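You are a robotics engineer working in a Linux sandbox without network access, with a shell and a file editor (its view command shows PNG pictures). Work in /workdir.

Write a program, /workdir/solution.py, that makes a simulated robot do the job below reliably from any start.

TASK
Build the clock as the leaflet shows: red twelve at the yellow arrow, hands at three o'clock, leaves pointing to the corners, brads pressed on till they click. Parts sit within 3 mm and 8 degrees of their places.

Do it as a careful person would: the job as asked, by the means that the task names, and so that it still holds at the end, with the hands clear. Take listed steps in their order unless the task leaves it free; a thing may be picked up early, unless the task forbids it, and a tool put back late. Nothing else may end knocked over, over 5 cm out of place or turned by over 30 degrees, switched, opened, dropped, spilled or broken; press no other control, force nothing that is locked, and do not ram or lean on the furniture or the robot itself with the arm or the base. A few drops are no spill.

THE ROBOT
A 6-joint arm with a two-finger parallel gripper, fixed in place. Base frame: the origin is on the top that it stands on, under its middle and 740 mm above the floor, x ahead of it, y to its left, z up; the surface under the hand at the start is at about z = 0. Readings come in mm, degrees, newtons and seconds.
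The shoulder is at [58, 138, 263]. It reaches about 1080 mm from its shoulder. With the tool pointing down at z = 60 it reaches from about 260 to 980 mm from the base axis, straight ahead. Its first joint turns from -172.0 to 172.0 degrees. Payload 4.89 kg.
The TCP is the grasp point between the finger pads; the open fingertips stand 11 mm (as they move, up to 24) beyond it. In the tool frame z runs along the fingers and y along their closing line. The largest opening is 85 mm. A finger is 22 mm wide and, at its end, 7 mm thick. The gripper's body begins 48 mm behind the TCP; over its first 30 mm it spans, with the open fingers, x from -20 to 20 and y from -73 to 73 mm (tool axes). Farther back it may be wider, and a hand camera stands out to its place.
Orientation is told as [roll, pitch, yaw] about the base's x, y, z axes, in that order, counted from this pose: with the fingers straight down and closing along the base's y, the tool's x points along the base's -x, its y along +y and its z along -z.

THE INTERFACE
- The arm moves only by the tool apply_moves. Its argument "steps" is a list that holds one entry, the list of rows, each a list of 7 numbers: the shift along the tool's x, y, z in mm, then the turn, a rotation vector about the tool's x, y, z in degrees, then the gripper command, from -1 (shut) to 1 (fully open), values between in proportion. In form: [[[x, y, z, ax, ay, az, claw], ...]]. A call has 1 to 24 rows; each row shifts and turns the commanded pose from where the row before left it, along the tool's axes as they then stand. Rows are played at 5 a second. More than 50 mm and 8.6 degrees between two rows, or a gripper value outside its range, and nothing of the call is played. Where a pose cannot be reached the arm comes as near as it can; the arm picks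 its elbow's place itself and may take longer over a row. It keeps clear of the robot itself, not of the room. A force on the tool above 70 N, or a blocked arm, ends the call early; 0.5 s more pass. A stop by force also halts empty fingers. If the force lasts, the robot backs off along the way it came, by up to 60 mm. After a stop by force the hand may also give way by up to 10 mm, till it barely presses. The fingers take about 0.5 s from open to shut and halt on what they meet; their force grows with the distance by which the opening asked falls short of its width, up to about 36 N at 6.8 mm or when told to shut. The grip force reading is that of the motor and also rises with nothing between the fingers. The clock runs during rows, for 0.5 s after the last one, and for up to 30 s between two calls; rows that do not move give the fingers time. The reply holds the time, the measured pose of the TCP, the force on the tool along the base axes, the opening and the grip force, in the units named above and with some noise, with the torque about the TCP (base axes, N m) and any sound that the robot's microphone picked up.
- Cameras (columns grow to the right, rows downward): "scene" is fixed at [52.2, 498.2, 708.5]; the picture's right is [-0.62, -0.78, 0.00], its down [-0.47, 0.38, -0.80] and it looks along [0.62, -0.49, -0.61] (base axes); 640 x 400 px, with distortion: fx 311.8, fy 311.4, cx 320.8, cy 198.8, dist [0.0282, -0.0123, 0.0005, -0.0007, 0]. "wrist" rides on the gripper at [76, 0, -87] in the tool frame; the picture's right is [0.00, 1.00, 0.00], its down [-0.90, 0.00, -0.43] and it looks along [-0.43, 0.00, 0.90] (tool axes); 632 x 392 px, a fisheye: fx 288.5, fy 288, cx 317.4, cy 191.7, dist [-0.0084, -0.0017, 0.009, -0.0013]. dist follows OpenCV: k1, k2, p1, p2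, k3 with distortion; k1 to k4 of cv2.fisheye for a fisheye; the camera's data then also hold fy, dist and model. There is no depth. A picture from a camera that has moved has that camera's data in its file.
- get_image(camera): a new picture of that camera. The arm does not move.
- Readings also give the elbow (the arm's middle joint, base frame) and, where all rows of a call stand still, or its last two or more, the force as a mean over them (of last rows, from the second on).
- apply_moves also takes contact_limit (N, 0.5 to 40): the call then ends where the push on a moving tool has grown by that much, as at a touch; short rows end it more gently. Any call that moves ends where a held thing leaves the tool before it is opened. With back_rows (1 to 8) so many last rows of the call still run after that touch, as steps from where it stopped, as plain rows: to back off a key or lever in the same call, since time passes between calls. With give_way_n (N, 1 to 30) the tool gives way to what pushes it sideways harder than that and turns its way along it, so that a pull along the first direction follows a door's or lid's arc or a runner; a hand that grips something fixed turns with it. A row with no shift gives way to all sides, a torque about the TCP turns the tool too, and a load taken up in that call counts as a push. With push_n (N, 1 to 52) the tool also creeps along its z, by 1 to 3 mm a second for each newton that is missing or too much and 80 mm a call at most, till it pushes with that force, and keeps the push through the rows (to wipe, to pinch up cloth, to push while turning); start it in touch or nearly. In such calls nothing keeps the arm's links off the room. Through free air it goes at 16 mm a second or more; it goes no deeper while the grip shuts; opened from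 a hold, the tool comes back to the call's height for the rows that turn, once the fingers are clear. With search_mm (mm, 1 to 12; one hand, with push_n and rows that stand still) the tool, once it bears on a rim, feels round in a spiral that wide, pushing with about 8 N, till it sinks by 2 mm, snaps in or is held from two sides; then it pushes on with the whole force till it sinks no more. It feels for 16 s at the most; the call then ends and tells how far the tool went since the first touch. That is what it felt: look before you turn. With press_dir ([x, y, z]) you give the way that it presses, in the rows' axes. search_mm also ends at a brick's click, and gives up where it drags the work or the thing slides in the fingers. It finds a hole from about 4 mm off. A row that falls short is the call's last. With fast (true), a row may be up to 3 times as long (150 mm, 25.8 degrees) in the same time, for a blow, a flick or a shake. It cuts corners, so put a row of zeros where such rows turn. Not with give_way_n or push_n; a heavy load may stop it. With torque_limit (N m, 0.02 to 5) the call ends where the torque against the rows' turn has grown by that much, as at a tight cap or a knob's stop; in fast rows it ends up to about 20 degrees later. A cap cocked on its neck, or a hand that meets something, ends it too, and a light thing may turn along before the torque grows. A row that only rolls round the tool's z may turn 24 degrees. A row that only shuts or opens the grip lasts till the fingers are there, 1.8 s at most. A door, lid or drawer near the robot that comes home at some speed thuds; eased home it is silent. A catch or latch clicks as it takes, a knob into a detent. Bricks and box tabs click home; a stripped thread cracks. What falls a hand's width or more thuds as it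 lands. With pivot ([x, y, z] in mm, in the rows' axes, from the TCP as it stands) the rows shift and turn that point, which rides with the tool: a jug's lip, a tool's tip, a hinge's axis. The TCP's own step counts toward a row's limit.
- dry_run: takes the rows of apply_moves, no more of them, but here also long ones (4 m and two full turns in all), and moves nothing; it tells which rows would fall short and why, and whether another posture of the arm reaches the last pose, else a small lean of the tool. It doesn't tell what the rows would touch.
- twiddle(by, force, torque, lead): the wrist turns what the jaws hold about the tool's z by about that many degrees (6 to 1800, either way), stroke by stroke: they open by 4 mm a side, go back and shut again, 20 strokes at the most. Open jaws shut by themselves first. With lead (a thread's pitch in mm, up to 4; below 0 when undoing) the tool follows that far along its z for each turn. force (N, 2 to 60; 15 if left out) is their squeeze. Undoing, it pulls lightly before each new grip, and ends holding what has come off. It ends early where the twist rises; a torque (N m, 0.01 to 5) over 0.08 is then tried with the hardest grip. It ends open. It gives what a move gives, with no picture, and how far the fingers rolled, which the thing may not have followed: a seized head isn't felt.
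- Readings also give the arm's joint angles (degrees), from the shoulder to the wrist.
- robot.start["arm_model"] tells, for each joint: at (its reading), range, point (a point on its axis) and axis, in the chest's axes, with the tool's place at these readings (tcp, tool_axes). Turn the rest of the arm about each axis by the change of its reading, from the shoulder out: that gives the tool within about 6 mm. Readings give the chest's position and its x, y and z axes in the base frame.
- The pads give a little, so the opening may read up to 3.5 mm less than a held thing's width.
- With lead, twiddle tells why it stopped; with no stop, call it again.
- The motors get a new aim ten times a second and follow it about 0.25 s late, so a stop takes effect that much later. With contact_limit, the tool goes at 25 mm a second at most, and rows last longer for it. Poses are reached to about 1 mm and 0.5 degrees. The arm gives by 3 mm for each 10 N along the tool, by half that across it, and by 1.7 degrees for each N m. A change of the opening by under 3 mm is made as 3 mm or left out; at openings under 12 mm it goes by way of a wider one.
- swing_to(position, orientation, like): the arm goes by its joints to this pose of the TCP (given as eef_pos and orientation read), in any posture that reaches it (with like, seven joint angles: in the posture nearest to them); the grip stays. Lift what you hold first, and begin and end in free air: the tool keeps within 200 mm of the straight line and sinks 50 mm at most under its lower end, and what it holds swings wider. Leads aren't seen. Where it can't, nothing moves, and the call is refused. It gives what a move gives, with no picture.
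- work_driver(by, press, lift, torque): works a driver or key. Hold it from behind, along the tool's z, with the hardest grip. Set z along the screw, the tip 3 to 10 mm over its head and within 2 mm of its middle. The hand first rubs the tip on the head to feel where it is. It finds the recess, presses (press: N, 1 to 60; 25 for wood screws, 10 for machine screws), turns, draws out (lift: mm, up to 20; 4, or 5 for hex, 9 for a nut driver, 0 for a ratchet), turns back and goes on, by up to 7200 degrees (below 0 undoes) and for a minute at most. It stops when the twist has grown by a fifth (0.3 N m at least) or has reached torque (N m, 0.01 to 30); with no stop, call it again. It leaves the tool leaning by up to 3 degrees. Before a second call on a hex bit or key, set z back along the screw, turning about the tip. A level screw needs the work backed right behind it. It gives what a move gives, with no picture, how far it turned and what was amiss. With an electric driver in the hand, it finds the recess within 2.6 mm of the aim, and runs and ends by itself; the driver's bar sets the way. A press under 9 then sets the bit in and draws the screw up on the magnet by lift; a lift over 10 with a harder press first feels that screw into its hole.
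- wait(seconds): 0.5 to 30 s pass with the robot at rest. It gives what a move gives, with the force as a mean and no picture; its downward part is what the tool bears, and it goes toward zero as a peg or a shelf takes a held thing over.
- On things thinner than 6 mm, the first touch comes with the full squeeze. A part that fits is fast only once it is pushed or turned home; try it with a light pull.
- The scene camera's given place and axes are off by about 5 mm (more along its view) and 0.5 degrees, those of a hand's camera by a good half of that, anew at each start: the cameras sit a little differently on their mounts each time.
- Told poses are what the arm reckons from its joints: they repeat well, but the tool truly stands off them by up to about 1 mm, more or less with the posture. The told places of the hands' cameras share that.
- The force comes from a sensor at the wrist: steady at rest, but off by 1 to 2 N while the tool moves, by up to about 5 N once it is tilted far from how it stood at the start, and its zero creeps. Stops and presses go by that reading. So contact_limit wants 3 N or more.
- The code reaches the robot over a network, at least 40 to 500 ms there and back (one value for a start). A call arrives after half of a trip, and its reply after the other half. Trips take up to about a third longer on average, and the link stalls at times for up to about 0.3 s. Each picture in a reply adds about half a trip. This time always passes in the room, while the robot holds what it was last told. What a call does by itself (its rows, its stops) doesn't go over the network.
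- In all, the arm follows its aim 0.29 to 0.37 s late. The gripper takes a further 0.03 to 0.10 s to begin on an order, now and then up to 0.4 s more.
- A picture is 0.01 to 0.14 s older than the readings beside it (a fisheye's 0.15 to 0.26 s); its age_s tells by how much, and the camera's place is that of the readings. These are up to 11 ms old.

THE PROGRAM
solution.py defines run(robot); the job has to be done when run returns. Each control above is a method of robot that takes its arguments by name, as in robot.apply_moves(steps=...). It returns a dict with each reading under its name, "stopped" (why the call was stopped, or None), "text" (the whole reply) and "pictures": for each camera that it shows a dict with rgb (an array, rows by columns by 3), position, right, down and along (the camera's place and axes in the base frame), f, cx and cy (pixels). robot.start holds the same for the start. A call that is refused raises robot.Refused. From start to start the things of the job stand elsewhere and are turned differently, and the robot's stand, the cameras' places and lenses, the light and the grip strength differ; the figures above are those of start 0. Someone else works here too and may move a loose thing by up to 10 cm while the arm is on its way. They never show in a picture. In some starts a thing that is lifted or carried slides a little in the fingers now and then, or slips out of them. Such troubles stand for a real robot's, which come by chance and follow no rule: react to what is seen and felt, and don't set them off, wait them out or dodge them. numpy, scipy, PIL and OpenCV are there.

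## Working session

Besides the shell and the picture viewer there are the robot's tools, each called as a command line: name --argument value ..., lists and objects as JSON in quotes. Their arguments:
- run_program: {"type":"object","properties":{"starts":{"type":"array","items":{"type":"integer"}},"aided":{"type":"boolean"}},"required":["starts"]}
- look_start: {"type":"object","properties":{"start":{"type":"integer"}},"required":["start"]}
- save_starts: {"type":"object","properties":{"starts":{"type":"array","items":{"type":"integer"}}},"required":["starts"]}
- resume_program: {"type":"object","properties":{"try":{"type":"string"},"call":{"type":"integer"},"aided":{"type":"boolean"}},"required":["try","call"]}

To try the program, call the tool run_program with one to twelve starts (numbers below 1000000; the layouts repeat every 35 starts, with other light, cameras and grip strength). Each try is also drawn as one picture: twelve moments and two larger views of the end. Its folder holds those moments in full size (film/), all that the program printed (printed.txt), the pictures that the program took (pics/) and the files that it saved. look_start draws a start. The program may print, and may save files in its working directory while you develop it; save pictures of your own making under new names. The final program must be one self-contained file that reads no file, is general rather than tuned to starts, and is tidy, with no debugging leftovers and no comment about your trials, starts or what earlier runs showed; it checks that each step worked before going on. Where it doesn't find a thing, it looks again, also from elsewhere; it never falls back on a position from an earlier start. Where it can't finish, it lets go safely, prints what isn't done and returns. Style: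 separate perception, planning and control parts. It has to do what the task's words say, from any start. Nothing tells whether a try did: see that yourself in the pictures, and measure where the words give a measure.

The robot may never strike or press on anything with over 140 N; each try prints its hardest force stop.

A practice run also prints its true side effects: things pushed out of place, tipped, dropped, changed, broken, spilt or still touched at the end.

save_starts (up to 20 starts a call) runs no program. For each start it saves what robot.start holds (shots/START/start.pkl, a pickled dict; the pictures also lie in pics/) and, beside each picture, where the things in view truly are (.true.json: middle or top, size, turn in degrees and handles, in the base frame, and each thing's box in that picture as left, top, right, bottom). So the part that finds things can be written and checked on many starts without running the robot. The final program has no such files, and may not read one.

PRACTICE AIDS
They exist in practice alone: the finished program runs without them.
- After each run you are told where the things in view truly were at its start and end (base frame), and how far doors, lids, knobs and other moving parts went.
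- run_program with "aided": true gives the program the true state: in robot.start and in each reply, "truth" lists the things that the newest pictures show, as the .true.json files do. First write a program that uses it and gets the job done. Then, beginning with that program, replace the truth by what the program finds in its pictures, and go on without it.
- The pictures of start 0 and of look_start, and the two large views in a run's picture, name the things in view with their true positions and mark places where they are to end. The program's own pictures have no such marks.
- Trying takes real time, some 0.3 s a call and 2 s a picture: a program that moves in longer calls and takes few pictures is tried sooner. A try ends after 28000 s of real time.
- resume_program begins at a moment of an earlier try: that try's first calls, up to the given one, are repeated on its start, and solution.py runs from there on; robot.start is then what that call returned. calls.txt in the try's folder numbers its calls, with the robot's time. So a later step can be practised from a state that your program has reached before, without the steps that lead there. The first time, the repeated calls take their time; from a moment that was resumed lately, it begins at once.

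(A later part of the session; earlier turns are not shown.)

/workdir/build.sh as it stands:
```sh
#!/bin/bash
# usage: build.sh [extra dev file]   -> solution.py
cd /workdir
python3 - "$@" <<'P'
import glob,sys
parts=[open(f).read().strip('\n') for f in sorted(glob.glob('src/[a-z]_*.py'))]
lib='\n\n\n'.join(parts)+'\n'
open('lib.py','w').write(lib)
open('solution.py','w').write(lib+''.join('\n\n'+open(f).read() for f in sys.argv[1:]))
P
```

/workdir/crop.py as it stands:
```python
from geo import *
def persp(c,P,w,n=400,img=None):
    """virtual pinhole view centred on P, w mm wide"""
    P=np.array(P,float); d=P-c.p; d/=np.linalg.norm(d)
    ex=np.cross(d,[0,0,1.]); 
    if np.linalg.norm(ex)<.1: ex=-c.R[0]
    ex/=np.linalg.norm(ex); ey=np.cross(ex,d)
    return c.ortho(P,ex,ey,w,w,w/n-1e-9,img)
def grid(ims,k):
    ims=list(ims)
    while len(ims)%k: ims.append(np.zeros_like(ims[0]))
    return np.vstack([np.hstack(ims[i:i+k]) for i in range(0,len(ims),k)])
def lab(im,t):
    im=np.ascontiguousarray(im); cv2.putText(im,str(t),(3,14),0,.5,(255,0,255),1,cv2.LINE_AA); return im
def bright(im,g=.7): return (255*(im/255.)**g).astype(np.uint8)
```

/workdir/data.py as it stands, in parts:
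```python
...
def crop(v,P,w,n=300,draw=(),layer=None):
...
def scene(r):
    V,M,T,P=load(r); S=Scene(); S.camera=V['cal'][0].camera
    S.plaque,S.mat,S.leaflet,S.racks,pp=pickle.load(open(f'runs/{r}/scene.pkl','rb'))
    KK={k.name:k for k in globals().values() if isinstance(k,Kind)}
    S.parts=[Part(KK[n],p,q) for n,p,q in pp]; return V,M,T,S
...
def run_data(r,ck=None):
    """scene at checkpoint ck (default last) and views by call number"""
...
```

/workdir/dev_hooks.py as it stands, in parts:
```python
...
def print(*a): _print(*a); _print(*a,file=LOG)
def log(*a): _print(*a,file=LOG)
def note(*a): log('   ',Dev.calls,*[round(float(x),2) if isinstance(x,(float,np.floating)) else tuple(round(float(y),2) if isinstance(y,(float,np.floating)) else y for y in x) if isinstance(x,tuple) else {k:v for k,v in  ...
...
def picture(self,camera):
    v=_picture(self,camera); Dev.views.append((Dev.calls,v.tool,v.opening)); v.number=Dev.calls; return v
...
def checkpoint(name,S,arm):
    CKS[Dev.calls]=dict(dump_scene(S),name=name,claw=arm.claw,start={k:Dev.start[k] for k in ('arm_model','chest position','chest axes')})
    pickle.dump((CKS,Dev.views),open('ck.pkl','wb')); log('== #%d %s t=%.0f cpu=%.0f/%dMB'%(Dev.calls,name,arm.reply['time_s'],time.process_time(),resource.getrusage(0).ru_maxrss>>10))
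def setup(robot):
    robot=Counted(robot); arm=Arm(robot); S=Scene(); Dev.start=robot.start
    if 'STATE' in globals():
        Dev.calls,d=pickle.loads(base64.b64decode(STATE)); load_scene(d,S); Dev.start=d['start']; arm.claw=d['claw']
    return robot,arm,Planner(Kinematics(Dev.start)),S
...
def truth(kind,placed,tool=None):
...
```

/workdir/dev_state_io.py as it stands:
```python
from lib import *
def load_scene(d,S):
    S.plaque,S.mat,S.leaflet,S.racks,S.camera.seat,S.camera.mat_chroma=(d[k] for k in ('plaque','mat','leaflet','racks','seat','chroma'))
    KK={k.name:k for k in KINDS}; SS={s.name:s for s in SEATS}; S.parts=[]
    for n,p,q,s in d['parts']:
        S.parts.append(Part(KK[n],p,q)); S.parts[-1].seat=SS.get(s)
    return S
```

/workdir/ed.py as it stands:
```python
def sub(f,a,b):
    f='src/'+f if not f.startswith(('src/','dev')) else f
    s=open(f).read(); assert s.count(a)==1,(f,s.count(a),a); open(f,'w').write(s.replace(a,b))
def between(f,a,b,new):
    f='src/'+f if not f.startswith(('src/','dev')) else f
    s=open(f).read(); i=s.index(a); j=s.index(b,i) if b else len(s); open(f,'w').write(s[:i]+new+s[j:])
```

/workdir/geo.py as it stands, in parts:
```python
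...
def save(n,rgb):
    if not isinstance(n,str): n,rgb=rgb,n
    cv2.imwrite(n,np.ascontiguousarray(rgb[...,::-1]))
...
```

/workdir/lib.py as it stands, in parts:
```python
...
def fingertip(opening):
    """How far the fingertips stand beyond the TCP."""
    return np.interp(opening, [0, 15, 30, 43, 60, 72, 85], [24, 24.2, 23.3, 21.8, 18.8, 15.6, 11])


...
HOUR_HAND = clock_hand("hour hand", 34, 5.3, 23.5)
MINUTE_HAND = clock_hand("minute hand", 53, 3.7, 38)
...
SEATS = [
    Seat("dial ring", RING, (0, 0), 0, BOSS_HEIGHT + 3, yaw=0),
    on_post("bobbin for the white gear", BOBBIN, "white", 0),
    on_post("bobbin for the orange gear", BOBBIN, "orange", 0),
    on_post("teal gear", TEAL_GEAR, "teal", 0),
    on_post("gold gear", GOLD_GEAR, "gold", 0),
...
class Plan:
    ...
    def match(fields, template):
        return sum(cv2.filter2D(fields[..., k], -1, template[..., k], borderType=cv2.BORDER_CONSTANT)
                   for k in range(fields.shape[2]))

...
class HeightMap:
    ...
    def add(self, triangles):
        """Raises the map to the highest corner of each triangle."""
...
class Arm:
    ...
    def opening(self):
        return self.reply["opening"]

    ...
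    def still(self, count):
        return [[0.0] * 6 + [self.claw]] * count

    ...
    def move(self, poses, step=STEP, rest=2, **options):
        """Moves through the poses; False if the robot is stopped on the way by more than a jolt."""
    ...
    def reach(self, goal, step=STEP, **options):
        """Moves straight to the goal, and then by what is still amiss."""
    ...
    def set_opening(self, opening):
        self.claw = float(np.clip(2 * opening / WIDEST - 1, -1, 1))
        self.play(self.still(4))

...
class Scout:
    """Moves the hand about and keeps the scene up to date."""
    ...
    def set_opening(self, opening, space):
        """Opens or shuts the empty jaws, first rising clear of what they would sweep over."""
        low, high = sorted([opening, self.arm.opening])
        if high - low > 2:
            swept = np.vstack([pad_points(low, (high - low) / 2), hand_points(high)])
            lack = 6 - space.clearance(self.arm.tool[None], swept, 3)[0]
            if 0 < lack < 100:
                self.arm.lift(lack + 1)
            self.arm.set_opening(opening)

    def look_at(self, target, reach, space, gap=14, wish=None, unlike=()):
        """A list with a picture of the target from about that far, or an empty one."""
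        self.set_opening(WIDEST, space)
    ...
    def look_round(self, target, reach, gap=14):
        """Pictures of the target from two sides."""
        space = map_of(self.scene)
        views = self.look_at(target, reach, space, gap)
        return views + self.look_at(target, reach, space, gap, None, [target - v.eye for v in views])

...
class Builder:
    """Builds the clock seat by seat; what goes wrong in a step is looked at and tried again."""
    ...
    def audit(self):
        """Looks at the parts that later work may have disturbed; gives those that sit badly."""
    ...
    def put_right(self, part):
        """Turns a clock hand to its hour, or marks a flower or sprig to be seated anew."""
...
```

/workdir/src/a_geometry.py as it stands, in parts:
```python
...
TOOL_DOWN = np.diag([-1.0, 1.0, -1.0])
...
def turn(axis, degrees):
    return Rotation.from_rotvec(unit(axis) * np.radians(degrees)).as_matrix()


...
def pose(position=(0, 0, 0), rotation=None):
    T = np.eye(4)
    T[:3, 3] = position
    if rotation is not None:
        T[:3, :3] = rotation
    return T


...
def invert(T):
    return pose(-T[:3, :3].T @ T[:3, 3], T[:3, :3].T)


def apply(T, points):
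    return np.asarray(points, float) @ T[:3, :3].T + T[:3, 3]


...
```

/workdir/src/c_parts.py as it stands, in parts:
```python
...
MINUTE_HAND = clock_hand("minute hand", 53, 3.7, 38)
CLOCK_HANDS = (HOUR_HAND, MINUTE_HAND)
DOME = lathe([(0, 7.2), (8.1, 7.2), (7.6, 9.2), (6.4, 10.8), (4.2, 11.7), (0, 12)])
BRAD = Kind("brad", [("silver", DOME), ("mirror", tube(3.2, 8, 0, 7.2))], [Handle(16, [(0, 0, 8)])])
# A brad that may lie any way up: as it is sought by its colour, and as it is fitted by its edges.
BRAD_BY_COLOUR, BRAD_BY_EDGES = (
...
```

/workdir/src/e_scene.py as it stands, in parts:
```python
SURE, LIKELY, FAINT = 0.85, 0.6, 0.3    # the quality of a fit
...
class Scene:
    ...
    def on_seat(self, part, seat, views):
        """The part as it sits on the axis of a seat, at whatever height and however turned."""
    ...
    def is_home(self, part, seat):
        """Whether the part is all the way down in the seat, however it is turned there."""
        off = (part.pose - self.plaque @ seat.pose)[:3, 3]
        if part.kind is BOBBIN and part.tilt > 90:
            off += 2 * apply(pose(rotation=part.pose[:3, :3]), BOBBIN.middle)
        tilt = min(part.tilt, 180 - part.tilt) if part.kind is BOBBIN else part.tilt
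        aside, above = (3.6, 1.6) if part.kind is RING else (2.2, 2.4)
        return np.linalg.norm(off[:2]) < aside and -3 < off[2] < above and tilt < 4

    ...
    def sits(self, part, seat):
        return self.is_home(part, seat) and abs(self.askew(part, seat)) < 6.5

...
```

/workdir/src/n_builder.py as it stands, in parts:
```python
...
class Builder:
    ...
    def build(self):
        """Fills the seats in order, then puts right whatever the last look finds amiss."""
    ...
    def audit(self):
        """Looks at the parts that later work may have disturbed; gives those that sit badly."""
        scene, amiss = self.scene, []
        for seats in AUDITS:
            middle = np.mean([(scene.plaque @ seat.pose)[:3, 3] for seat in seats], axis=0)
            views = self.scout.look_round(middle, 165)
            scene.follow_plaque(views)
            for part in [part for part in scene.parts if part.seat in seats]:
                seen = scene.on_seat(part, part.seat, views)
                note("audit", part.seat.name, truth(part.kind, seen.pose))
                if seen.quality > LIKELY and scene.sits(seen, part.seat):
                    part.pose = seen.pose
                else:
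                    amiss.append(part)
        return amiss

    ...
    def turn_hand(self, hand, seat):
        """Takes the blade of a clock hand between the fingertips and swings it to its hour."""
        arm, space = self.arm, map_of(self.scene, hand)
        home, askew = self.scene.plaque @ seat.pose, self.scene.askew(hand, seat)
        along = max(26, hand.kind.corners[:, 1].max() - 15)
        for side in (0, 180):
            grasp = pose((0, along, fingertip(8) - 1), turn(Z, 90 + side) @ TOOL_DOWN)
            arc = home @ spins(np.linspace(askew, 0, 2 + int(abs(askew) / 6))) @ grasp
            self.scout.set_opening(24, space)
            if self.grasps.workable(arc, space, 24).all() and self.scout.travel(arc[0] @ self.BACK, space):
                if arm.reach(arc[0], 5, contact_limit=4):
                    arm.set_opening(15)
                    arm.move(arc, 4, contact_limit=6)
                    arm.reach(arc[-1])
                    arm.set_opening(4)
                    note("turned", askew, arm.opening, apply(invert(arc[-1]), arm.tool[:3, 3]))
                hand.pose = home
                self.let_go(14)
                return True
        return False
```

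```bash
cd /workdir; ls runs | tail -12; ls runs/057_start115 runs/055_start115; ls runs/057_start115/pics | wc -l; ls runs/*/pics 2>/dev/null | wc -l; ls -la runs/*/shots.pkl; ls shots | wc -l; diff -r src src_v36 && echo same; df -h . | tail -1; grep -n "minute hand t=" -A60 runs/057_start115/log.txt | cut -c1-170 | grep -v "plaque\|gap" | head -60
```

```text
055_start116
055_start117
055_start118
056_start116
057_start115
057_start119
057_start121
057_start122
057_start123
057_start124
057_start125
057_start151
runs/055_start115:
calls.txt
ck.pkl
film.png
log.txt
printed.txt
solution.py

runs/057_start115:
calls.txt
ck.pkl
film.png
log.txt
printed.txt
solution.py
0
0
-rw-r--r-- 1 agent agent 24621971 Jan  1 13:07 runs/005_start0/shots.pkl
-rw-r--r-- 1 agent agent 23970475 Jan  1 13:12 runs/006_start4/shots.pkl
-rw-r--r-- 1 agent agent 19369503 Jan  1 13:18 runs/007_start10/shots.pkl
-rw-r--r-- 1 agent agent 19369503 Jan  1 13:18 runs/007_start5/shots.pkl
-rw-r--r-- 1 agent agent 33503079 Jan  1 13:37 runs/008_start0/shots.pkl
-rw-r--r-- 1 agent agent 37966321 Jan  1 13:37 runs/008_start28/shots.pkl
-rw-r--r-- 1 agent agent 26808214 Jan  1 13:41 runs/009_start41/shots.pkl
-rw-r--r-- 1 agent agent 29783691 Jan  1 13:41 runs/009_start46/shots.pkl
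-rw-r--r-- 1 agent agent 31271434 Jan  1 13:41 runs/009_start50/shots.pkl
-rw-r--r-- 1 agent agent 29783687 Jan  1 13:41 runs/009_start56/shots.pkl
-rw-r--r-- 1 agent agent 29783686 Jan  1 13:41 runs/009_start64/shots.pkl
-rw-r--r-- 1 agent agent 29039806 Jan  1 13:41 runs/009_start69/shots.pkl
40
same
/dev/vda        252G  2.1G   80G   3% /
150:== #417 minute hand t=570 cpu=126/274MB
151-    421 take minute hand [ 725.66 -244.23    8.07] 0.0 w 14 5.5 tilt 0.0 0.08 tip [0. 0. 1.] short 0.0
152-    425 measure 1.33 [-0.21  0.03  0.02] 0.27
153-    425 measured [-0.25  0.03 -0.07] [ 0.   -0.    0.26] T:[-0.5 -0.7 -0.3] yaw+0.2 tilt 0/0
154-    428 grip 14.1 31.4 [-0.01  0.09  0.39]
155-   #431  [627.9, -255.4, 90.3] F [0.2, -0.1, 0.9] op 0.0 24.5 {'stopped in row 17': 'the held thing left the tool; the commanded pose is now the measured one'}
156-minute hand: the part has slipped out of the fingers
157-    449 take minute hand [ 595.85 -254.92    7.13] 0.0 w 14 5.5 tilt 0.0 0.08 tip [ 1.93 -0.52  4.  ] short 0.0
158-    453 measure 0.8 [ 0.05  0.06 -0.02] 0.18
159-    453 measured [-0.29  0.27  0.87] [-0.   -0.   -0.76] T:[-0.  -0.9 -0.4] yaw-0.4 tilt 0/0
160-    455 grip 13.7 32.2 [ 0.55 -0.13 -0.11]
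163-    463 before T:[ 0.8  0.1 -0.3] yaw+0.8 tilt 0/0
164-    463 in hand 0.38 0.4 [-0.14 -0.15  0.  ] 1.93 [ 0.63 -0.09 -1.41] [-0.05 -2.85  1.17]
165-    463 after  T:[-0.   0.5 -0.3] yaw-1.1 tilt 0/0
166-    464 above [0.11 0.04]
167-    465 height 1.62 1.6 [0.5 0.3 1.5]
169-    468 on seat 1.0 [-0.17  0.07 -1.11] [0.08 0.01 2.59]
170-    468 seated T:[-1.4 -0.5 -0.2] yaw-2.7 tilt 6/0 T:[-0.6 -0.4 -1.3] yaw-0.1 tilt 6/0
171-== #469 brad of the teal gear t=673 cpu=165/317MB
172-    473 take brad [ 492.46 -390.17    8.29] 0.0 w 16 5.5 tilt 0.0 0.08 tip [0.  0.  1.5] short 0.0
173-    477 measure 1.0 [ 0.49 -0.36 -0.6 ] 0.0
174-    477 measured [ 0.45 -0.2  -0.29] [0. 0. 0.] T:[-0.9 -0.6 -0. ] yaw+0.0 tilt 0/0
175-    480 grip 16.0 31.7 [-0.69 -0.69 -0.36]
178-    487 before T:[-0.7 -0.2 -0.6] yaw+0.0 tilt 1/0
179-    487 in hand 0.32 0.33 [1.02 0.14 0.  ] 0.0 [0.25 0.15 1.07] [-0.   -0.25  0.  ]
180-    487 after  T:[ 0.3 -0.3 -0.6] yaw+0.0 tilt 1/0
181-    488 above [ 0.31 -0.22]
182-    489 height 1.16 1.6 [-1.5 -1.8  1.7]
184-    492 on seat 1.12 [0.14 0.08 0.23] [   0.01    0.1  -149.98]
185-    492 seated T:[-1.  -0.9  0.7] yaw+0.0 tilt 0/0 T:[-0.8 -0.8  1. ] yaw+0.0 tilt 0/0
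186-    497 press 15 0.64
187-   #498 {'push_n': 28} [546.3, -217.1, 76.8] F [-7.1, 1.3, 27.5] op 0.0 22.2 {'heard': 'snap'}
188-    498 press 28 -0.46
189-== #500 brad of the gold gear t=710 cpu=166/317MB
190-    504 take brad [ 583.71 -376.32    8.2 ] 0.0 w 16 5.5 tilt 0.0 0.08 tip [ 1.   -1.73  1.5 ] short 0.0
191-    508 measure 1.11 [ 0.37 -0.23 -0.15] 0.0
192-    508 measured [ 0.38 -0.26 -0.2 ] [0. 0. 0.] T:[-1.1 -0.4 -0. ] yaw+0.0 tilt 0/0
193-    510 grip 15.6 32.1 [-0.17  0.49 -0.46]
196-    517 before T:[-0.4 -0.6 -0.9] yaw+0.0 tilt 0/0
197-    517 in hand 0.41 0.41 [0.69 0.15 0.  ] -0.0 [0.13 0.16 0.88] [-0.   -0.24  0.  ]
198-    517 after  T:[ 0.3 -0.7 -0.9] yaw+0.0 tilt 0/0
199-    518 above [-0.26 -0.48]
200-    519 height 3.01 1.6 [-0.4  0.   1.4]
201-    520 height 1.91 1.6 [-0.2 -0.1  1.5]
203-    523 on seat 1.36 [0.33 0.32 0.35] [  -0.      0.11 -165.  ]
204-    523 seated T:[-1.4 -0.9  0.8] yaw+0.0 tilt 0/0 T:[-1.1 -0.6  1.1] yaw+0.0 tilt 0/0
205-    528 press 15 0.76
206-   #529 {'push_n': 28} [548.0, -327.4, 76.8] F [-4.3, 3.4, 28.3] op 0.0 22.3 {'heard': 'snap, pop'}
207-    529 press 28 -0.44
208-   #530  [547.4, -326.3, 96.1] F [0.4, -0.3, 0.6] op 0.0 25.6 {'heard': 'snap'}
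209-== #531 brad of the white gear t=743 cpu=168/317MB
210-    535 take brad [ 395.63 -401.21    8.26] 0.0 w 16 5.5 tilt 0.0 0.08 tip [0.  0.  1.5] short 0.13ls: cannot access 'runs/057_start115/pics': No such file or directory
```

```bash
cd /workdir && grep -n "brad of the hands t=" -A24 runs/057_start115/log.txt | cut -c1-170 | grep -v "plaque\|gap"; sed -n '/audit t=/,$p' runs/057_start115/log.txt | cut -c1-150 | grep -v "plaque\|flower\|leaves" | head -120
```

```text
251:== #604 brad of the hands t=826 cpu=172/317MB
252-    608 take brad [ 538.56 -426.32    8.58] 0.0 w 16 5.5 tilt 0.0 0.08 tip [0.  0.  0.5] short 0.0
253-    612 measure 1.05 [ 0.36 -0.11 -1.34] 0.0
254-    612 measured [ 0.17  0.23 -0.58] [ 0.  0. -0.] T:[-0.7 -0.9 -0. ] yaw+0.0 tilt 0/0
255-    614 grip 15.6 31.6 [ 0.66  0.23 -0.56]
258-    621 before T:[ 0.2  0.2 -0. ] yaw+0.0 tilt 0/0
259-    621 in hand 0.31 0.34 [0.75 0.05 0.  ] -0.0 [-0.29  0.05  0.88] [-0.    3.61 -0.  ]
260-    621 after  T:[0.9 0.2 0. ] yaw+0.0 tilt 0/0
261-    623 above [-0.24  0.56]
262-    624 height 1.52 1.6 [ 0.8 -2.2  1.3]
264-    627 on seat 1.16 [0.43 0.3  0.17] [  -0.      0.11 -164.99]
265-    627 seated T:[-0.4 -0.8  0.4] yaw+0.0 tilt 0/0 T:[ 0.1 -0.5  0.5] yaw+0.0 tilt 0/0
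266-    632 press 15 0.16
267-   #633 {'push_n': 28} [451.4, -274.2, 92.9] F [-4.0, 4.9, 26.3] op 0.0 22.3 {'heard': 'snap'}
268-    633 press 28 -0.74
269-== #635 blue flower t=860 cpu=174/317MB
270-    639 take blue flower [ 339.67 -435.22   22.35] 0.0 w 35 5.5 tilt 18.0 18.06 tip [ 1.64 -1.64  4.87] short 0.0
271-    643 measure 1.21 [-0.64  0.65  0.42] 0.0
272-    643 measured [-0.11  0.07 -0.35] [ 0.  0. -0.] T:[-0.6 -0.9 -0. ] yaw+0.0 tilt 0/0
273-    645 grip 35.0 31.2 [-0.26  0.49 -0.25]
== #966 audit t=1310 cpu=219/426MB
    973 on seat 0.61 [ 0.22 -0.14 -0.55] [-0.01  0.08 -0.93]
    973 audit hour hand T:[-1.  -0.8  1.2] yaw+0.0 tilt 0/0
    973 on seat 0.72 [-0.86 -1.25 -2.43] [-0.45  1.47  0.05]
    973 audit dial ring T:[-0.3  1.6  2.4] yaw-1.0 tilt 0/2
    973 on seat 0.55 [-0.19  0.05 -1.6 ] [0.08 0.01 0.22]
    973 audit minute hand T:[-1.2  0.3  1.3] yaw-0.1 tilt 3/0
    979 on seat 1.43 [-0.01 -0.7  -0.08] [  0.04  -0.1  149.99]
    979 on seat 1.27 [ 0.12 -0.36  1.68] [  0.05   0.07 -89.94]
    979 on seat 1.44 [-0.11  0.18  0.7 ] [0.04 0.06 0.42]
    985 on seat 1.27 [-0.21 -0.15  1.01] [  0.06  -0.06 105.16]
    985 on seat 1.49 [0.05 0.16 0.47] [-0.06  0.05 -0.07]
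    985 on seat 1.2 [ 0.07 -0.47  1.09] [ 0.08 -0.03 59.99]
audit ['minute hand']
    992 on seat 0.79 [-0.02  0.61 -1.48] [ 0.08  0.01 -0.14]
    1001 turned -0.14 3.4 [ 0.03  0.11 -0.86]
== #1004 audit t=1372 cpu=226/426MB
    1011 on seat 0.68 [ 0.25  0.5  -0.68] [-0.01  0.08  9.01]
    1011 audit hour hand T:[-0.9 -0.2  1.3] yaw+0.0 tilt 0/0
    1011 on seat 0.89 [ 1.07 -0.47 -2.79] [ 0.59  0.54 -0.95]
    1011 audit dial ring T:[-2.   0.6  2.8] yaw-0.0 tilt 0/1
    1011 on seat 0.58 [ 0.39  0.27 -1.77] [ 0.08  0.   14.35]
    1011 audit minute hand T:[-0.1 -0.8  1.4] yaw-0.3 tilt 3/0
    1017 on seat 1.41 [-0.31 -0.35  0.25] [  0.04  -0.1  149.99]
    1017 on seat 1.21 [ 0.03 -0.58  0.69] [  0.05   0.07 -89.94]
    1017 on seat 1.46 [-0.08  0.21  0.55] [0.04 0.06 0.69]
    1023 on seat 1.24 [-0.1  -0.19  0.09] [  0.06  -0.06 105.16]
    1023 on seat 1.49 [-0.15  0.23  0.51] [-0.06  0.05  0.37]
    1023 on seat 1.19 [ 0.13 -0.6   0.8 ] [ 0.08 -0.03 59.99]
audit ['hour hand', 'minute hand']
    1029 on seat 0.71 [ 0.12  0.87 -0.53] [-0.01  0.08  8.94]
    1039 turned 8.94 10.6 [0.31 0.09 0.19]
    1049 on seat 0.76 [ 0.12  0.47 -1.56] [0.08 0.01 8.5 ]
    1061 turned 8.5 0.0 [ 0.45  0.35 -0.66]
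== #1064 audit t=1474 cpu=236/426MB
    1071 on seat 0.7 [ 0.03  0.43 -1.07] [-0.01  0.08  3.91]
    1071 audit hour hand T:[-0.5 -0.3  1.7] yaw+0.1 tilt 0/0
    1071 on seat 0.81 [ 1.9  -1.24 -2.06] [-1.57 -2.08 -1.95]
    1071 audit dial ring T:[-3.   1.5  2.1] yaw+0.9 tilt 0/3
    1071 on seat 0.58 [ 0.37  0.17 -1.81] [ 0.08  0.   11.4 ]
    1071 audit minute hand T:[-0.9 -0.3  1.5] yaw+0.6 tilt 3/0
    1077 on seat 1.42 [-0.37 -0.25  0.58] [  0.04  -0.1  149.99]
    1077 on seat 1.24 [-0.04 -0.35  0.78] [  0.05   0.07 -89.94]
    1077 on seat 1.47 [-0.16  0.31  0.66] [0.04 0.06 0.7 ]
    1083 on seat 1.28 [-0.23 -0.19  0.18] [  0.06  -0.06 105.16]
    1083 on seat 1.49 [-0.11  0.24  0.43] [-0.06  0.05  0.45]
    1083 on seat 1.24 [ 0.04 -0.53  0.74] [ 0.08 -0.03 59.99]
audit ['minute hand']
    1089 on seat 0.58 [ 0.11  0.7  -1.4 ] [ 0.08  0.   11.57]
    1099 turned 11.57 2.7 [-0.54  0.09 -0.37]
== #1102 audit t=1527 cpu=242/426MB
    1109 on seat 0.54 [ 0.02  0.58 -0.49] [-0.01  0.08  8.7 ]
    1109 audit hour hand T:[-0.6 -0.3  1.2] yaw+0.3 tilt 0/0
    1109 on seat 0.74 [-1.   -0.2  -2.76] [-0.06  1.13  1.05]
    1109 audit dial ring T:[0.1 0.4 2.8] yaw-2.0 tilt 0/1
    1109 on seat 0.77 [-0.18 -0.05 -1.89] [0.08 0.01 7.29]
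    1109 audit minute hand T:[-0.8  0.1  1.6] yaw-1.2 tilt 3/0
    1115 on seat 1.38 [-0.19 -0.27  0.32] [  0.04  -0.1  149.99]
    1115 on seat 1.2 [ 0.06 -0.46  0.53] [  0.05   0.07 -89.94]
    1115 on seat 1.39 [-0.06  0.17  0.45] [0.04 0.06 0.04]
    1121 on seat 1.24 [-0.09 -0.3  -0.15] [  0.06  -0.06 105.16]
    1121 on seat 1.49 [-0.06  0.21  0.19] [-0.06  0.05  0.4 ]
    1121 on seat 1.22 [ 0.13 -0.67  0.54] [ 0.08 -0.03 59.99]
audit ['hour hand', 'minute hand']
    1127 on seat 0.7 [-0.22  0.88 -0.42] [-0.01  0.08  8.62]
    1138 turned 8.62 10.6 [-0.14 -0.03  0.09]
    1147 on seat 0.68 [ 0.07  0.39 -1.34] [0.08 0.01 0.51]
    1157 turned 0.51 0.0 [-0.55 -0.13 -0.97]
== #1160 audit t=1611 cpu=249/426MB
    1167 on seat 0.67 [ 0.23  0.5  -0.63] [-0.01  0.08  7.88]
    1167 audit hour hand T:[-0.9 -0.6  1.3] yaw+0.1 tilt 0/0
    1167 on seat 0.92 [-0.03  0.56 -1.35] [0.2  1.94 0.05]
    1167 audit dial ring T:[-1.  -0.5  1.4] yaw-1.0 tilt 0/2
    1167 on seat 0.58 [ 0.36  0.07 -1.53] [ 0.08  0.   13.34]
    1167 audit minute hand T:[-0.8 -0.6  1.2] yaw+0.7 tilt 3/0
    1173 on seat 1.41 [-0.32 -0.43  0.18] [  0.04  -0.1  149.99]
    1173 on seat 1.21 [ 0.12 -0.36 -0.08] [  0.05   0.07 -89.94]
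    1173 on seat 1.46 [-0.18  0.14  0.5 ] [0.04 0.06 0.61]
    1179 on seat 1.21 [ 0.   -0.32 -0.25] [  0.06  -0.06 105.16]
    1179 on seat 1.47 [-0.1   0.18  0.24] [-0.06  0.05  0.49]
    1179 on seat 1.25 [ 0.09 -0.63  0.7 ] [ 0.08 -0.03 59.99]
audit ['hour hand', 'minute hand']
    1185 on seat 0.71 [ 0.03  0.85 -0.32] [-0.01  0.08  7.9 ]
    1194 turned 7.9 10.6 [-0.37  0.21 -0.11]
    1204 on seat 0.81 [ 0.11  0.48 -1.59] [0.08 0.01 6.41]
    1214 turned 6.41 0.0 [-0.18  0.55 -0.77]
FAILED the hour hand does not sit as it should
== #1217 end t=1707 cpu=257/426MB
```

```bash
cd /workdir && cat mk.py; cat dev_head.py | head -80; sed -n 993,1004p runs/057_start115/calls.txt | cut -c1-200
```

```text
# mk.py dev_file [run checkpoint [call]]
import sys,subprocess,pickle,base64
files=['dev_hooks.py']
if len(sys.argv)>2:
    C,_=pickle.load(open(f'runs/{sys.argv[2]}/ck.pkl','rb')); n=int(sys.argv[3])
    open('dev_state.py','w').write('STATE=%r\n'%base64.b64encode(pickle.dumps((int(sys.argv[-1]),C[n]))).decode()); files.append('dev_state.py')
subprocess.run(['./build.sh',*files,sys.argv[1]])
import pickle,time
def truth_of(r):
    T=r.get('truth') or []; return T['things'] if isinstance(T,dict) else T
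def run(robot):
    arm=Arm(robot); K=Kinematics(robot.start); P=Planner(K); out=[]
    T=truth_of(robot.start)
    ring=[t for t in T if t['name'].startswith('cream')][0]; plq=[t for t in T if t['name'].startswith('clock')][0]
    M=pose((0,0,0),turn(Z,ring['yaw']-40)); M[:3,3]=np.array([*ring['centre'][:2],0])-235*M[:3,0]-10*M[:3,1]
    S=HeightMap(); S.add(stand_triangles()); S.add(apply(M,box((-500,-200,0),(500,300,45))))
    S.add(apply(pose([*plq['centre'][:2],0],turn(Z,plq['yaw'])),box((-130,-95,0),(130,95,63))))
    for k in range(16): S.add(apply(M,box((-220,210+10*k,0),(220,380,17.3*(k+1)))))
    S.add(apply(M,box((-900,430,0),(900,900,2000))))
    def pic(name):
        r=robot.get_image(camera='wrist'); out.append((name,r['pictures']['wrist'],arm.tool,arm.opening))
    def go(G):
        w=P.route(arm.tool,G,S,85,25)
        if w is None: print('no route',G[:3,3].round()); return False
        if not arm.move(w): print('stopped',arm.stopped)
        e=distance(arm.tool,G)
        if e>4: print('off',G[:3,3].round(),round(e,1),turn_between(arm.tool,G).round(1),arm.reply['joint angles'])
        return True
    def view(name,target,reach,wish=None,unlike=()):
        for n,G in enumerate(P.viewpoint(np.array(target,float),reach,S,85,15,arm.tool,wish,unlike)):
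            if go(G): pic(name); return
            if n>3: break
        print('no view',name,target)
993 1352.4 s apply_moves
994 1354.5 s apply_moves
995 1354.7 s dry_run
996 1359.6 s apply_moves
997 1361.9 s apply_moves
998 1363.6 s apply_moves
999 1365.1 s apply_moves
1000 1366.2 s apply_moves
1001 1368.1 s apply_moves
1002 1369.8 s apply_moves
1003 1371.5 s apply_moves
1004 1372.4 s apply_moves
```

```bash
cd /workdir && cat dev_hooks.py; cat > dev_x.py <<'E'
def run(robot):
    robot,arm,P,S=setup(robot); scout=Scout(arm,P,S); B=Builder(scout)
    checkpoint('x',S,arm)
    amiss=B.audit(); print([p.kind.name for p in amiss])
    hand=[p for p in S.parts if p.kind is MINUTE_HAND][0]
    play=arm.play
    def spy(rows,**o):
        r=play(rows,**o); v=scout.picture(); home=S.plaque@hand.seat.pose
        note('spy',apply(invert(home),apply(arm.tool,fingertip(arm.opening)*Z)),arm.opening,arm.force,truth(MINUTE_HAND,home),truth(HOUR_HAND,S.plaque@[s for s in SEATS if s.kind is HOUR_HAND][0].pose))
        return r
    arm.play=spy
    B.put_right(hand)
    arm.play(arm.still(5))
    checkpoint('end',S,arm)
E
python3 mk.py dev_x.py 057_start115 966
```

```text
import pickle, base64, time, resource
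np.set_printoptions(suppress=True, linewidth=170, precision=2)
class Dev:
    calls=0; views=[]; start=None; verbose=False; truth=None
LOG=open('log.txt','w',buffering=1)
_print=print
def print(*a): _print(*a); _print(*a,file=LOG)
def log(*a): _print(*a,file=LOG)
def note(*a): log('   ',Dev.calls,*[round(float(x),2) if isinstance(x,(float,np.floating)) else tuple(round(float(y),2) if isinstance(y,(float,np.floating)) else y for y in x) if isinstance(x,tuple) else {k:v for k,v in x.items() if k not in BORING} if isinstance(x,dict) else x for x in a])
BORING=('stopped','text','time_s','eef_pos','orientation','force','ft_torque','opening','finger_force','joint angles','elbow','chest position','chest axes','pictures','truth','mean force','stops so far',"joints allow a turn about the tool's z of")
class Counted:
    def __init__(self, robot):
        self._r=robot; self.start=robot.start; self.Refused=robot.Refused
    def __getattr__(self, name):
        f=getattr(self._r,name)
        def call(**k):
            Dev.calls+=1; r=f(**k)
            if r.get('truth'): Dev.truth=r['truth']['things'] if isinstance(r['truth'],dict) else r['truth']
            if name=='dry_run':
                if 'would fall short' in r: log('   #%d dry'%Dev.calls,r['would fall short'][:110])
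            elif name!='get_image':
                extra={a:str(b)[:150] for a,b in r.items() if a not in BORING and 'as much as was asked' not in str(b)}
                if Dev.verbose or extra:
                    log('   #%d'%Dev.calls,{a:b for a,b in k.items() if a not in('steps','press_dir')} or '',r['eef_pos'],'F',r['force'],'op',r['opening'],r['finger_force'],extra or r['stopped'] or '')
            return r
        return call
_picture=Arm.picture
def picture(self,camera):
    v=_picture(self,camera); Dev.views.append((Dev.calls,v.tool,v.opening)); v.number=Dev.calls; return v
Arm.picture=picture
def dump_scene(S):
    return dict(plaque=S.plaque,mat=S.mat,leaflet=S.leaflet,racks=S.racks,seat=S.camera.seat,chroma=S.camera.mat_chroma,
        parts=[(p.kind.name,p.pose,p.quality,p.seat and p.seat.name) for p in S.parts])
def load_scene(d,S):
    S.plaque,S.mat,S.leaflet,S.racks,S.camera.seat,S.camera.mat_chroma=(d[k] for k in ('plaque','mat','leaflet','racks','seat','chroma'))
    KK={k.name:k for k in KINDS}; SS={s.name:s for s in SEATS}; S.parts=[]
    for n,p,q,s in d['parts']:
        S.parts.append(Part(KK[n],p,q)); S.parts[-1].seat=SS.get(s)
    return S
CKS={}
def checkpoint(name,S,arm):
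    CKS[Dev.calls]=dict(dump_scene(S),name=name,claw=arm.claw,start={k:Dev.start[k] for k in ('arm_model','chest position','chest axes')})
    pickle.dump((CKS,Dev.views),open('ck.pkl','wb')); log('== #%d %s t=%.0f cpu=%.0f/%dMB'%(Dev.calls,name,arm.reply['time_s'],time.process_time(),resource.getrusage(0).ru_maxrss>>10))
def setup(robot):
    robot=Counted(robot); arm=Arm(robot); S=Scene(); Dev.start=robot.start
    if 'STATE' in globals():
        Dev.calls,d=pickle.loads(base64.b64decode(STATE)); load_scene(d,S); Dev.start=d['start']; arm.claw=d['claw']
    return robot,arm,Planner(Kinematics(Dev.start)),S
TN={'dial ring':'cream','hour hand':'short','minute hand':'long','bobbin':'wooden','brad':'silver','leaf sprig':'green'}
def truth(kind,placed,tool=None):
    if not Dev.truth: return ''
    w=kind.name.split(); c=apply(placed,(kind.corners.min(0)+kind.corners.max(0))/2)
    T=[t for t in Dev.truth if t['name'].split()[0]==TN.get(kind.name,w[0])]
    if not T: return 'T:none'
    t=min(T,key=lambda t:np.linalg.norm(t['centre']-c)); d=t['centre']-c
    if tool is not None: d=d@tool[:3,:3]
    return 'T:%s yaw%+.1f tilt %d/%.0f'%(d.round(1),0 if kind.is_round and kind is not RING else wrap(t['yaw']-heading(placed[:3,0])),t['tilt'],angle(placed[:3,2],Z))
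```

resume_program --try "057_start115" --call 966 --aided true

```text
start 115: the program ran to its end; ended at 1373 s after 51 calls; force stops 0; side effects: none; picture: runs/058_start115/film.png
truly, at the start (base frame, mm): clock plaque middle [450.0, -275.0, 35.0], turned -180.0 degrees; cream dial ring middle [215.0, -285.0, 12.0], turned -140.0 degrees; short hour hand middle [654.0, -245.0, 13.0], turned -90.0 degrees; long minute hand middle [748.0, -245.0, 12.0], turned -90.0 degrees; gold gear middle [650.0, -415.0, 14.0], turned -180.0 degrees; teal gear middle [673.0, -283.0, 14.0], turned -175.0 degrees; orange gear middle [879.0, -446.0, 12.0], turned 35.0 degrees; white gear middle [798.0, -271.0, 14.0], turned 106.0 degrees; red cast flower middle [203.0, -490.0, 13.0], turned 123.0 degrees; yellow cast flower middle [66.0, -527.0, 16.0], turned 153.0 degrees; red cast flower middle [32.0, -509.0, 16.0], turned -76.0 degrees; blue cast flower middle [339.0, -436.0, 24.0], turned -22.0 degrees; green leaf sprig middle [86.0, -259.0, 26.0], turned 90.0 degrees; green leaf sprig middle [105.0, -532.0, 14.0], turned -70.0 degrees; silver brad middle [538.0, -427.0, 14.0], turned -142.0 degrees; silver brad middle [492.0, -391.0, 14.0], turned -30.0 degrees
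truly, at the end (base frame, mm): clock plaque middle [450.0, -275.0, 35.0], turned 180.0 degrees; cream dial ring middle [450.0, -274.0, 32.0], turned 179.0 degrees; short hour hand middle [437.0, -275.0, 43.0], turned 92.0 degrees; long minute hand middle [452.0, -297.0, 51.0], turned -176.0 degrees; gold gear middle [548.0, -327.0, 34.0], turned 180.0 degrees; teal gear middle [541.0, -215.0, 35.0], turned -155.0 degrees; orange gear middle [539.0, -272.0, 47.0], turned -11.0 degrees; wooden bobbin middle [506.0, -343.0, 35.0], turned 42.0 degrees; white gear middle [506.0, -344.0, 47.0], turned 127.0 degrees; wooden bobbin middle [539.0, -271.0, 35.0], turned 42.0 degrees; red cast flower middle [390.0, -207.0, 30.0], turned 31.0 degrees; yellow cast flower middle [353.0, -249.0, 30.0], turned -175.0 degrees; red cast flower middle [353.0, -303.0, 30.0], turned 14.0 degrees; blue cast flower middle [391.0, -343.0, 30.0], turned -53.0 degrees; green leaf sprig middle [332.0, -358.0, 28.0], turned 133.0 degrees; green leaf sprig middle [333.0, -190.0, 28.0], turned 47.0 degrees
['minute hand']
```

```bash
cd /workdir && grep "spy\|turned" runs/058_start115/log.txt | cut -c1-200; cat > t_a.py <<'E'
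import lib; lib.note=lambda *a:None
from data import *
S,V=run_data('058_start115')
print(V.numbers)
c=apply(S.plaque,(0,10,20))
ns=V.numbers[:2]+V.numbers[-10:]
save('v/a.png',grid([lab(crop(V[n],c,130,300),str(n)) for n in ns],4))
E
OMP_NUM_THREADS=1 python3 t_a.py
```

```text
    988 spy [-3.16 -4.84 37.91] 85.1 [0.  0.1 1.3] T:[-0.9  0.6 -0.3] yaw+0.0 tilt 3/0 T:[-0.4 -0.5  0.7] yaw-1.0 tilt 0/0
    993 spy [ 5.23 -0.65 37.92] 85.1 [0.3 0.2 1.3] T:[-0.9  0.6 -0.3] yaw+0.0 tilt 3/0 T:[-0.4 -0.5  0.7] yaw-1.0 tilt 0/0
    996 spy [ 5.33 -0.85 40.92] 85.1 [-0.2  0.1  1.2] T:[-0.9  0.6 -0.3] yaw+0.0 tilt 3/0 T:[-0.4 -0.5  0.7] yaw-1.0 tilt 0/0
    998 spy [ 5.23 -0.84 28.28] 24.3 [0.  0.1 1.3] T:[-0.9  0.6 -0.3] yaw+0.0 tilt 3/0 T:[-0.4 -0.5  0.7] yaw-1.0 tilt 0/0
    1001 spy [ 0.26 38.24 31.53] 24.3 [0.5 0.  1.8] T:[-0.9  0.6 -0.3] yaw+0.0 tilt 3/0 T:[-0.4 -0.5  0.7] yaw-1.0 tilt 0/0
    1003 spy [-0.03 38.19 -0.67] 24.3 [ 0.1 -0.4  2. ] T:[-0.9  0.6 -0.3] yaw+0.0 tilt 3/0 T:[-0.4 -0.5  0.7] yaw-1.0 tilt 0/0
    1005 spy [ 0.07 38.09 -1.22] 15.2 [ 0.2 -0.3  1.9] T:[-0.9  0.6 -0.3] yaw+0.0 tilt 3/0 T:[-0.4 -0.5  0.7] yaw-1.0 tilt 0/0
    1007 spy [ 0.05 38.29 -1.22] 15.2 [0.3 0.1 1.6] T:[-0.9  0.6 -0.3] yaw+0.0 tilt 3/0 T:[-0.4 -0.5  0.7] yaw-1.0 tilt 0/0
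    1009 spy [ 0.07 38.19 -1.22] 15.2 [0.  0.2 1.4] T:[-0.9  0.6 -0.3] yaw+0.0 tilt 3/0 T:[-0.4 -0.5  0.7] yaw-1.0 tilt 0/0
    1011 spy [-0.13 38.29 -0.09] 4.9 [ 0.5 -0.9  3.9] T:[ 0.1 -0.4 -1.3] yaw+2.0 tilt 3/0 T:[-0.4 -0.5  0.7] yaw+0.0 tilt 3/0
    1011 turned -0.0 4.9 [-0.47  0.09 -0.87]
    1013 spy [ 0.64 37.48 -1.07] 20.9 [ 0.2 -0.8  1.3] T:[ 1.1  0.6 -0.3] yaw+4.0 tilt 3/0 T:[-0.4 -0.5  0.7] yaw+2.0 tilt 0/0
    1015 spy [ 0.34 37.73 31.03] 20.9 [-0.3  0.   1.2] T:[ 1.1  0.6 -0.3] yaw+4.0 tilt 3/0 T:[-0.4 -0.5  0.7] yaw+2.0 tilt 0/0
    1017 spy [ 0.34 37.73 31.03] 20.9 [-0.2 -0.1  1.2] T:[ 1.1  0.6 -0.3] yaw+4.0 tilt 3/0 T:[-0.4 -0.5  0.7] yaw+2.0 tilt 0/0
[970, 973, 976, 979, 982, 985, 988, 989, 993, 994, 996, 998, 1001, 1003, 1005, 1007, 1009, 1011, 1013, 1015, 1017]
```

View /workdir/v/a.png

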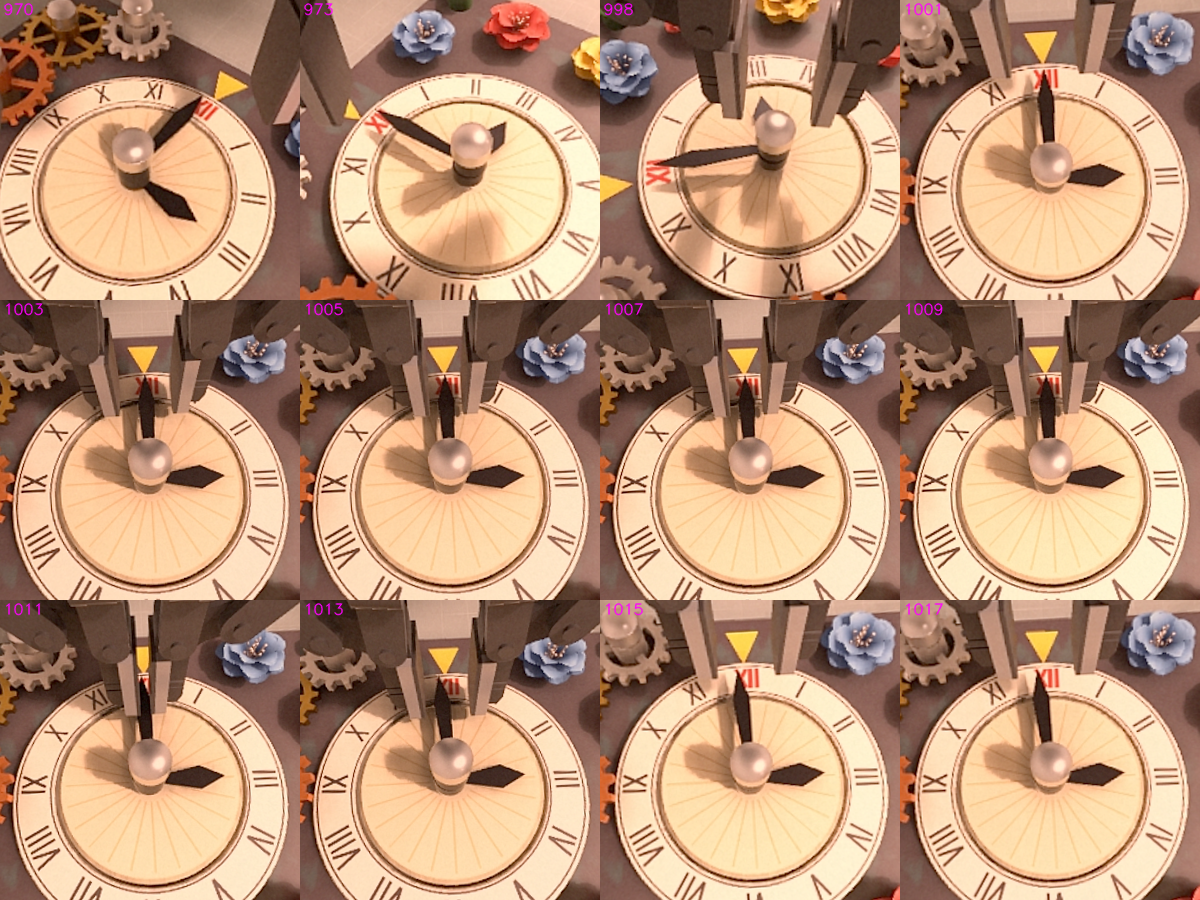

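```bash
cd /workdir && python3 - <<'E'
import glob,re,collections
D=collections.defaultdict(list)
for f in sorted(glob.glob('runs/0[45]*/log.txt')):
    L=open(f).read().split('\n'); seen=set()
    for a,b in zip(L,L[1:]):
        m=re.match(r'\s+\d+ audit (.*?) T:',b); q=re.match(r'\s+\d+ on seat (\S+) \[(.*?)\] \[(.*?)\]',a)
        if m and q and m[1] not in seen:
            seen.add(m[1]); o=[float(x) for x in q[2].split()]; r=[float(x) for x in q[3].split()]
            D[m[1]].append((float(q[1]),(o[0]**2+o[1]**2)**.5,o[2],r[2]))
import numpy as np
np.set_printoptions(precision=2,suppress=True,linewidth=170)
for k,v in D.items():
    v=np.array(v); print(k,len(v),'q',np.sort(v[:,0])[:5],'xy',np.sort(v[:,1])[-3:],'z',np.sort(v[:,2])[[0,1,2,-3,-2,-1]],'turn',np.sort(np.abs(v[:,3]))[-4:] if 'flower' not in k else '')
E
grep -c " turned [-0-9]" runs/0[45]*/log.txt | grep -v ":0"; grep -h " turned [-0-9]" -A3 runs/0[45]*/log.txt | grep "turned\|seated" | cut -c1-130 | head -30
```

```text
dial ring 47 q [0.59 0.64 0.72 0.75 0.77] xy [1.69 2.68 2.87] z [-2.72 -2.43 -2.19  0.43  0.43  0.45] turn [1.03 1.08 1.99 2.01]
minute hand 47 q [0.55 0.59 0.67 0.69 0.73] xy [0.71 0.84 1.04] z [-2.47 -2.33 -2.04 -0.39 -0.22 -0.12] turn [ 3.06  3.75  4.68 11.31]
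hour hand 47 q [0.6  0.61 0.66 0.67 0.71] xy [0.65 0.66 0.79] z [-1.11 -1.09 -0.91  0.12  0.33  0.58] turn [3.3  3.4  4.07 4.3 ]
blue flower 47 q [1.25 1.25 1.26 1.27 1.27] xy [0.96 1.14 1.16] z [-0.08  0.01  0.01  1.31  1.52  1.61] turn 
upper red flower 47 q [1.15 1.18 1.2  1.2  1.2 ] xy [1.23 1.26 1.37] z [-0.6  -0.56 -0.36  1.68  1.71  1.71] turn 
upper leaves 47 q [1.32 1.32 1.33 1.35 1.35] xy [1.06 1.07 1.07] z [0.02 0.06 0.09 0.85 0.93 0.98] turn [ 3.19  3.33  3.43 57.6 ]
lower red flower 47 q [1.17 1.19 1.2  1.21 1.23] xy [0.89 0.97 1.08] z [-0.17 -0.07  0.07  1.41  1.42  1.68] turn 
yellow flower 47 q [1.05 1.07 1.08 1.08 1.11] xy [1.15 1.24 1.31] z [-0.11  0.01  0.17  1.45  1.45  1.62] turn 
lower leaves 47 q [1.31 1.33 1.34 1.34 1.35] xy [1.17 1.23 1.27] z [-0.24 -0.19 -0.    0.91  0.93  1.15] turn [2.24 2.5  3.28 5.37]
runs/050_start72/log.txt:1
runs/050_start99/log.txt:1
runs/057_start115/log.txt:8
runs/057_start123/log.txt:1
runs/058_start115/log.txt:1
    693 turned 11.28 4.0 [-1.04  0.15 -0.2 ]
    314 turned -6.23 4.8 [-0.41 -0.07  0.69]
    317 seated T:[-0.8  0.5 -1.7] yaw+1.5 tilt 8/0 T:[-0.   0.6 -2.6] yaw+0.1 tilt 8/0
    1001 turned -0.14 3.4 [ 0.03  0.11 -0.86]
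    1039 turned 8.94 10.6 [0.31 0.09 0.19]
    1061 turned 8.5 0.0 [ 0.45  0.35 -0.66]
    1099 turned 11.57 2.7 [-0.54  0.09 -0.37]
    1138 turned 8.62 10.6 [-0.14 -0.03  0.09]
    1157 turned 0.51 0.0 [-0.55 -0.13 -0.97]
    1194 turned 7.9 10.6 [-0.37  0.21 -0.11]
    1214 turned 6.41 0.0 [-0.18  0.55 -0.77]
    375 turned -5.22 4.8 [-0.1  -0.57 -0.23]
    378 seated T:[ 0.3  1.  -0.8] yaw+0.9 tilt 5/0 T:[-0.1 -0.2 -1.3] yaw-2.1 tilt 5/0
    1011 turned -0.0 4.9 [-0.47  0.09 -0.87]
```

```bash
cd /workdir && cat > e1.py <<'E'
from ed import sub
sub('src/n_builder.py','''        """Takes the blade of a clock hand between the fingertips and swings it to its hour."""
''','''        """Guides the blade of a clock hand to its hour between the fingertips.

        They don't pinch it, since it would spring aside as they let go."""
''')
sub('src/n_builder.py','''        along = max(26, hand.kind.corners[:, 1].max() - 15)
        for side in (0, 180):
            grasp = pose((0, along, fingertip(8) - 1), turn(Z, 90 + side) @ TOOL_DOWN)
''','''        along, depth, opening = BLADE_GUIDES[hand.kind]
        for side in (0, 180):
            grasp = pose((0, along, fingertip(opening) - depth), turn(Z, 90 + side) @ TOOL_DOWN)
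''')
sub('src/n_builder.py','''                    arm.set_opening(15)
                    arm.move(arc, 4, contact_limit=6)
                    arm.reach(arc[-1])
                    arm.set_opening(4)
''','''                    arm.set_opening(opening)
                    arm.move(arc, 4, contact_limit=6)
                    arm.reach(arc[-1])
''')
sub('src/c_parts.py','''CLOCK_HANDS = (HOUR_HAND, MINUTE_HAND)
''','''CLOCK_HANDS = (HOUR_HAND, MINUTE_HAND)
# Where the fingertips go to guide a blade: how far along it and below it, and with what opening.
BLADE_GUIDES = {HOUR_HAND: (26, 1, 12.5), MINUTE_HAND: (38, 5.5, 9.5)}
''')
sub('src/n_builder.py','''                if seen.quality > LIKELY and scene.sits(seen, part.seat):''','''                if seen.quality > (LIKELY if part.kind.has_stem else FAINT) and scene.sits(seen, part.seat):''')
sub('src/e_scene.py','''and -3 < off[2] < above''','''and -4.5 < off[2] < above''')
E
PYTHONPATH=. python3 e1.py; cat > dev_x.py <<'E'
import copy
def run(robot):
    robot,arm,P,S=setup(robot); scout=Scout(arm,P,S); B=Builder(scout)
    checkpoint('x',S,arm)
    H={p.kind:p for p in S.parts}
    def tell(w):
        scout.picture(); print(w,*[truth(k,S.plaque@H[k].seat.pose) for k in CLOCK_HANDS])
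    th=B.turn_hand
    def turn_hand(h,s):
        r=th(h,s); tell('after '+h.kind.name); return r
    B.turn_hand=turn_hand
    for a,b in ((20,-25),(-12,14),(0,10)):
        for k,x in zip(CLOCK_HANDS,(a,b)):
            if x:
                s=copy.copy(H[k].seat); s.pose=s.pose@pose(rotation=turn(Z,x))
                H[k].pose=S.on_seat(H[k],H[k].seat,scout.look_round(H[k].middle,150)).pose; B.turn_hand(H[k],s)
        print('now put right')
        try: B.build(); tell('BUILT')
        except Trouble as t: print(t)
    checkpoint('end',S,arm)
E
python3 mk.py dev_x.py 057_start115 966
```

```text
(no output)
```

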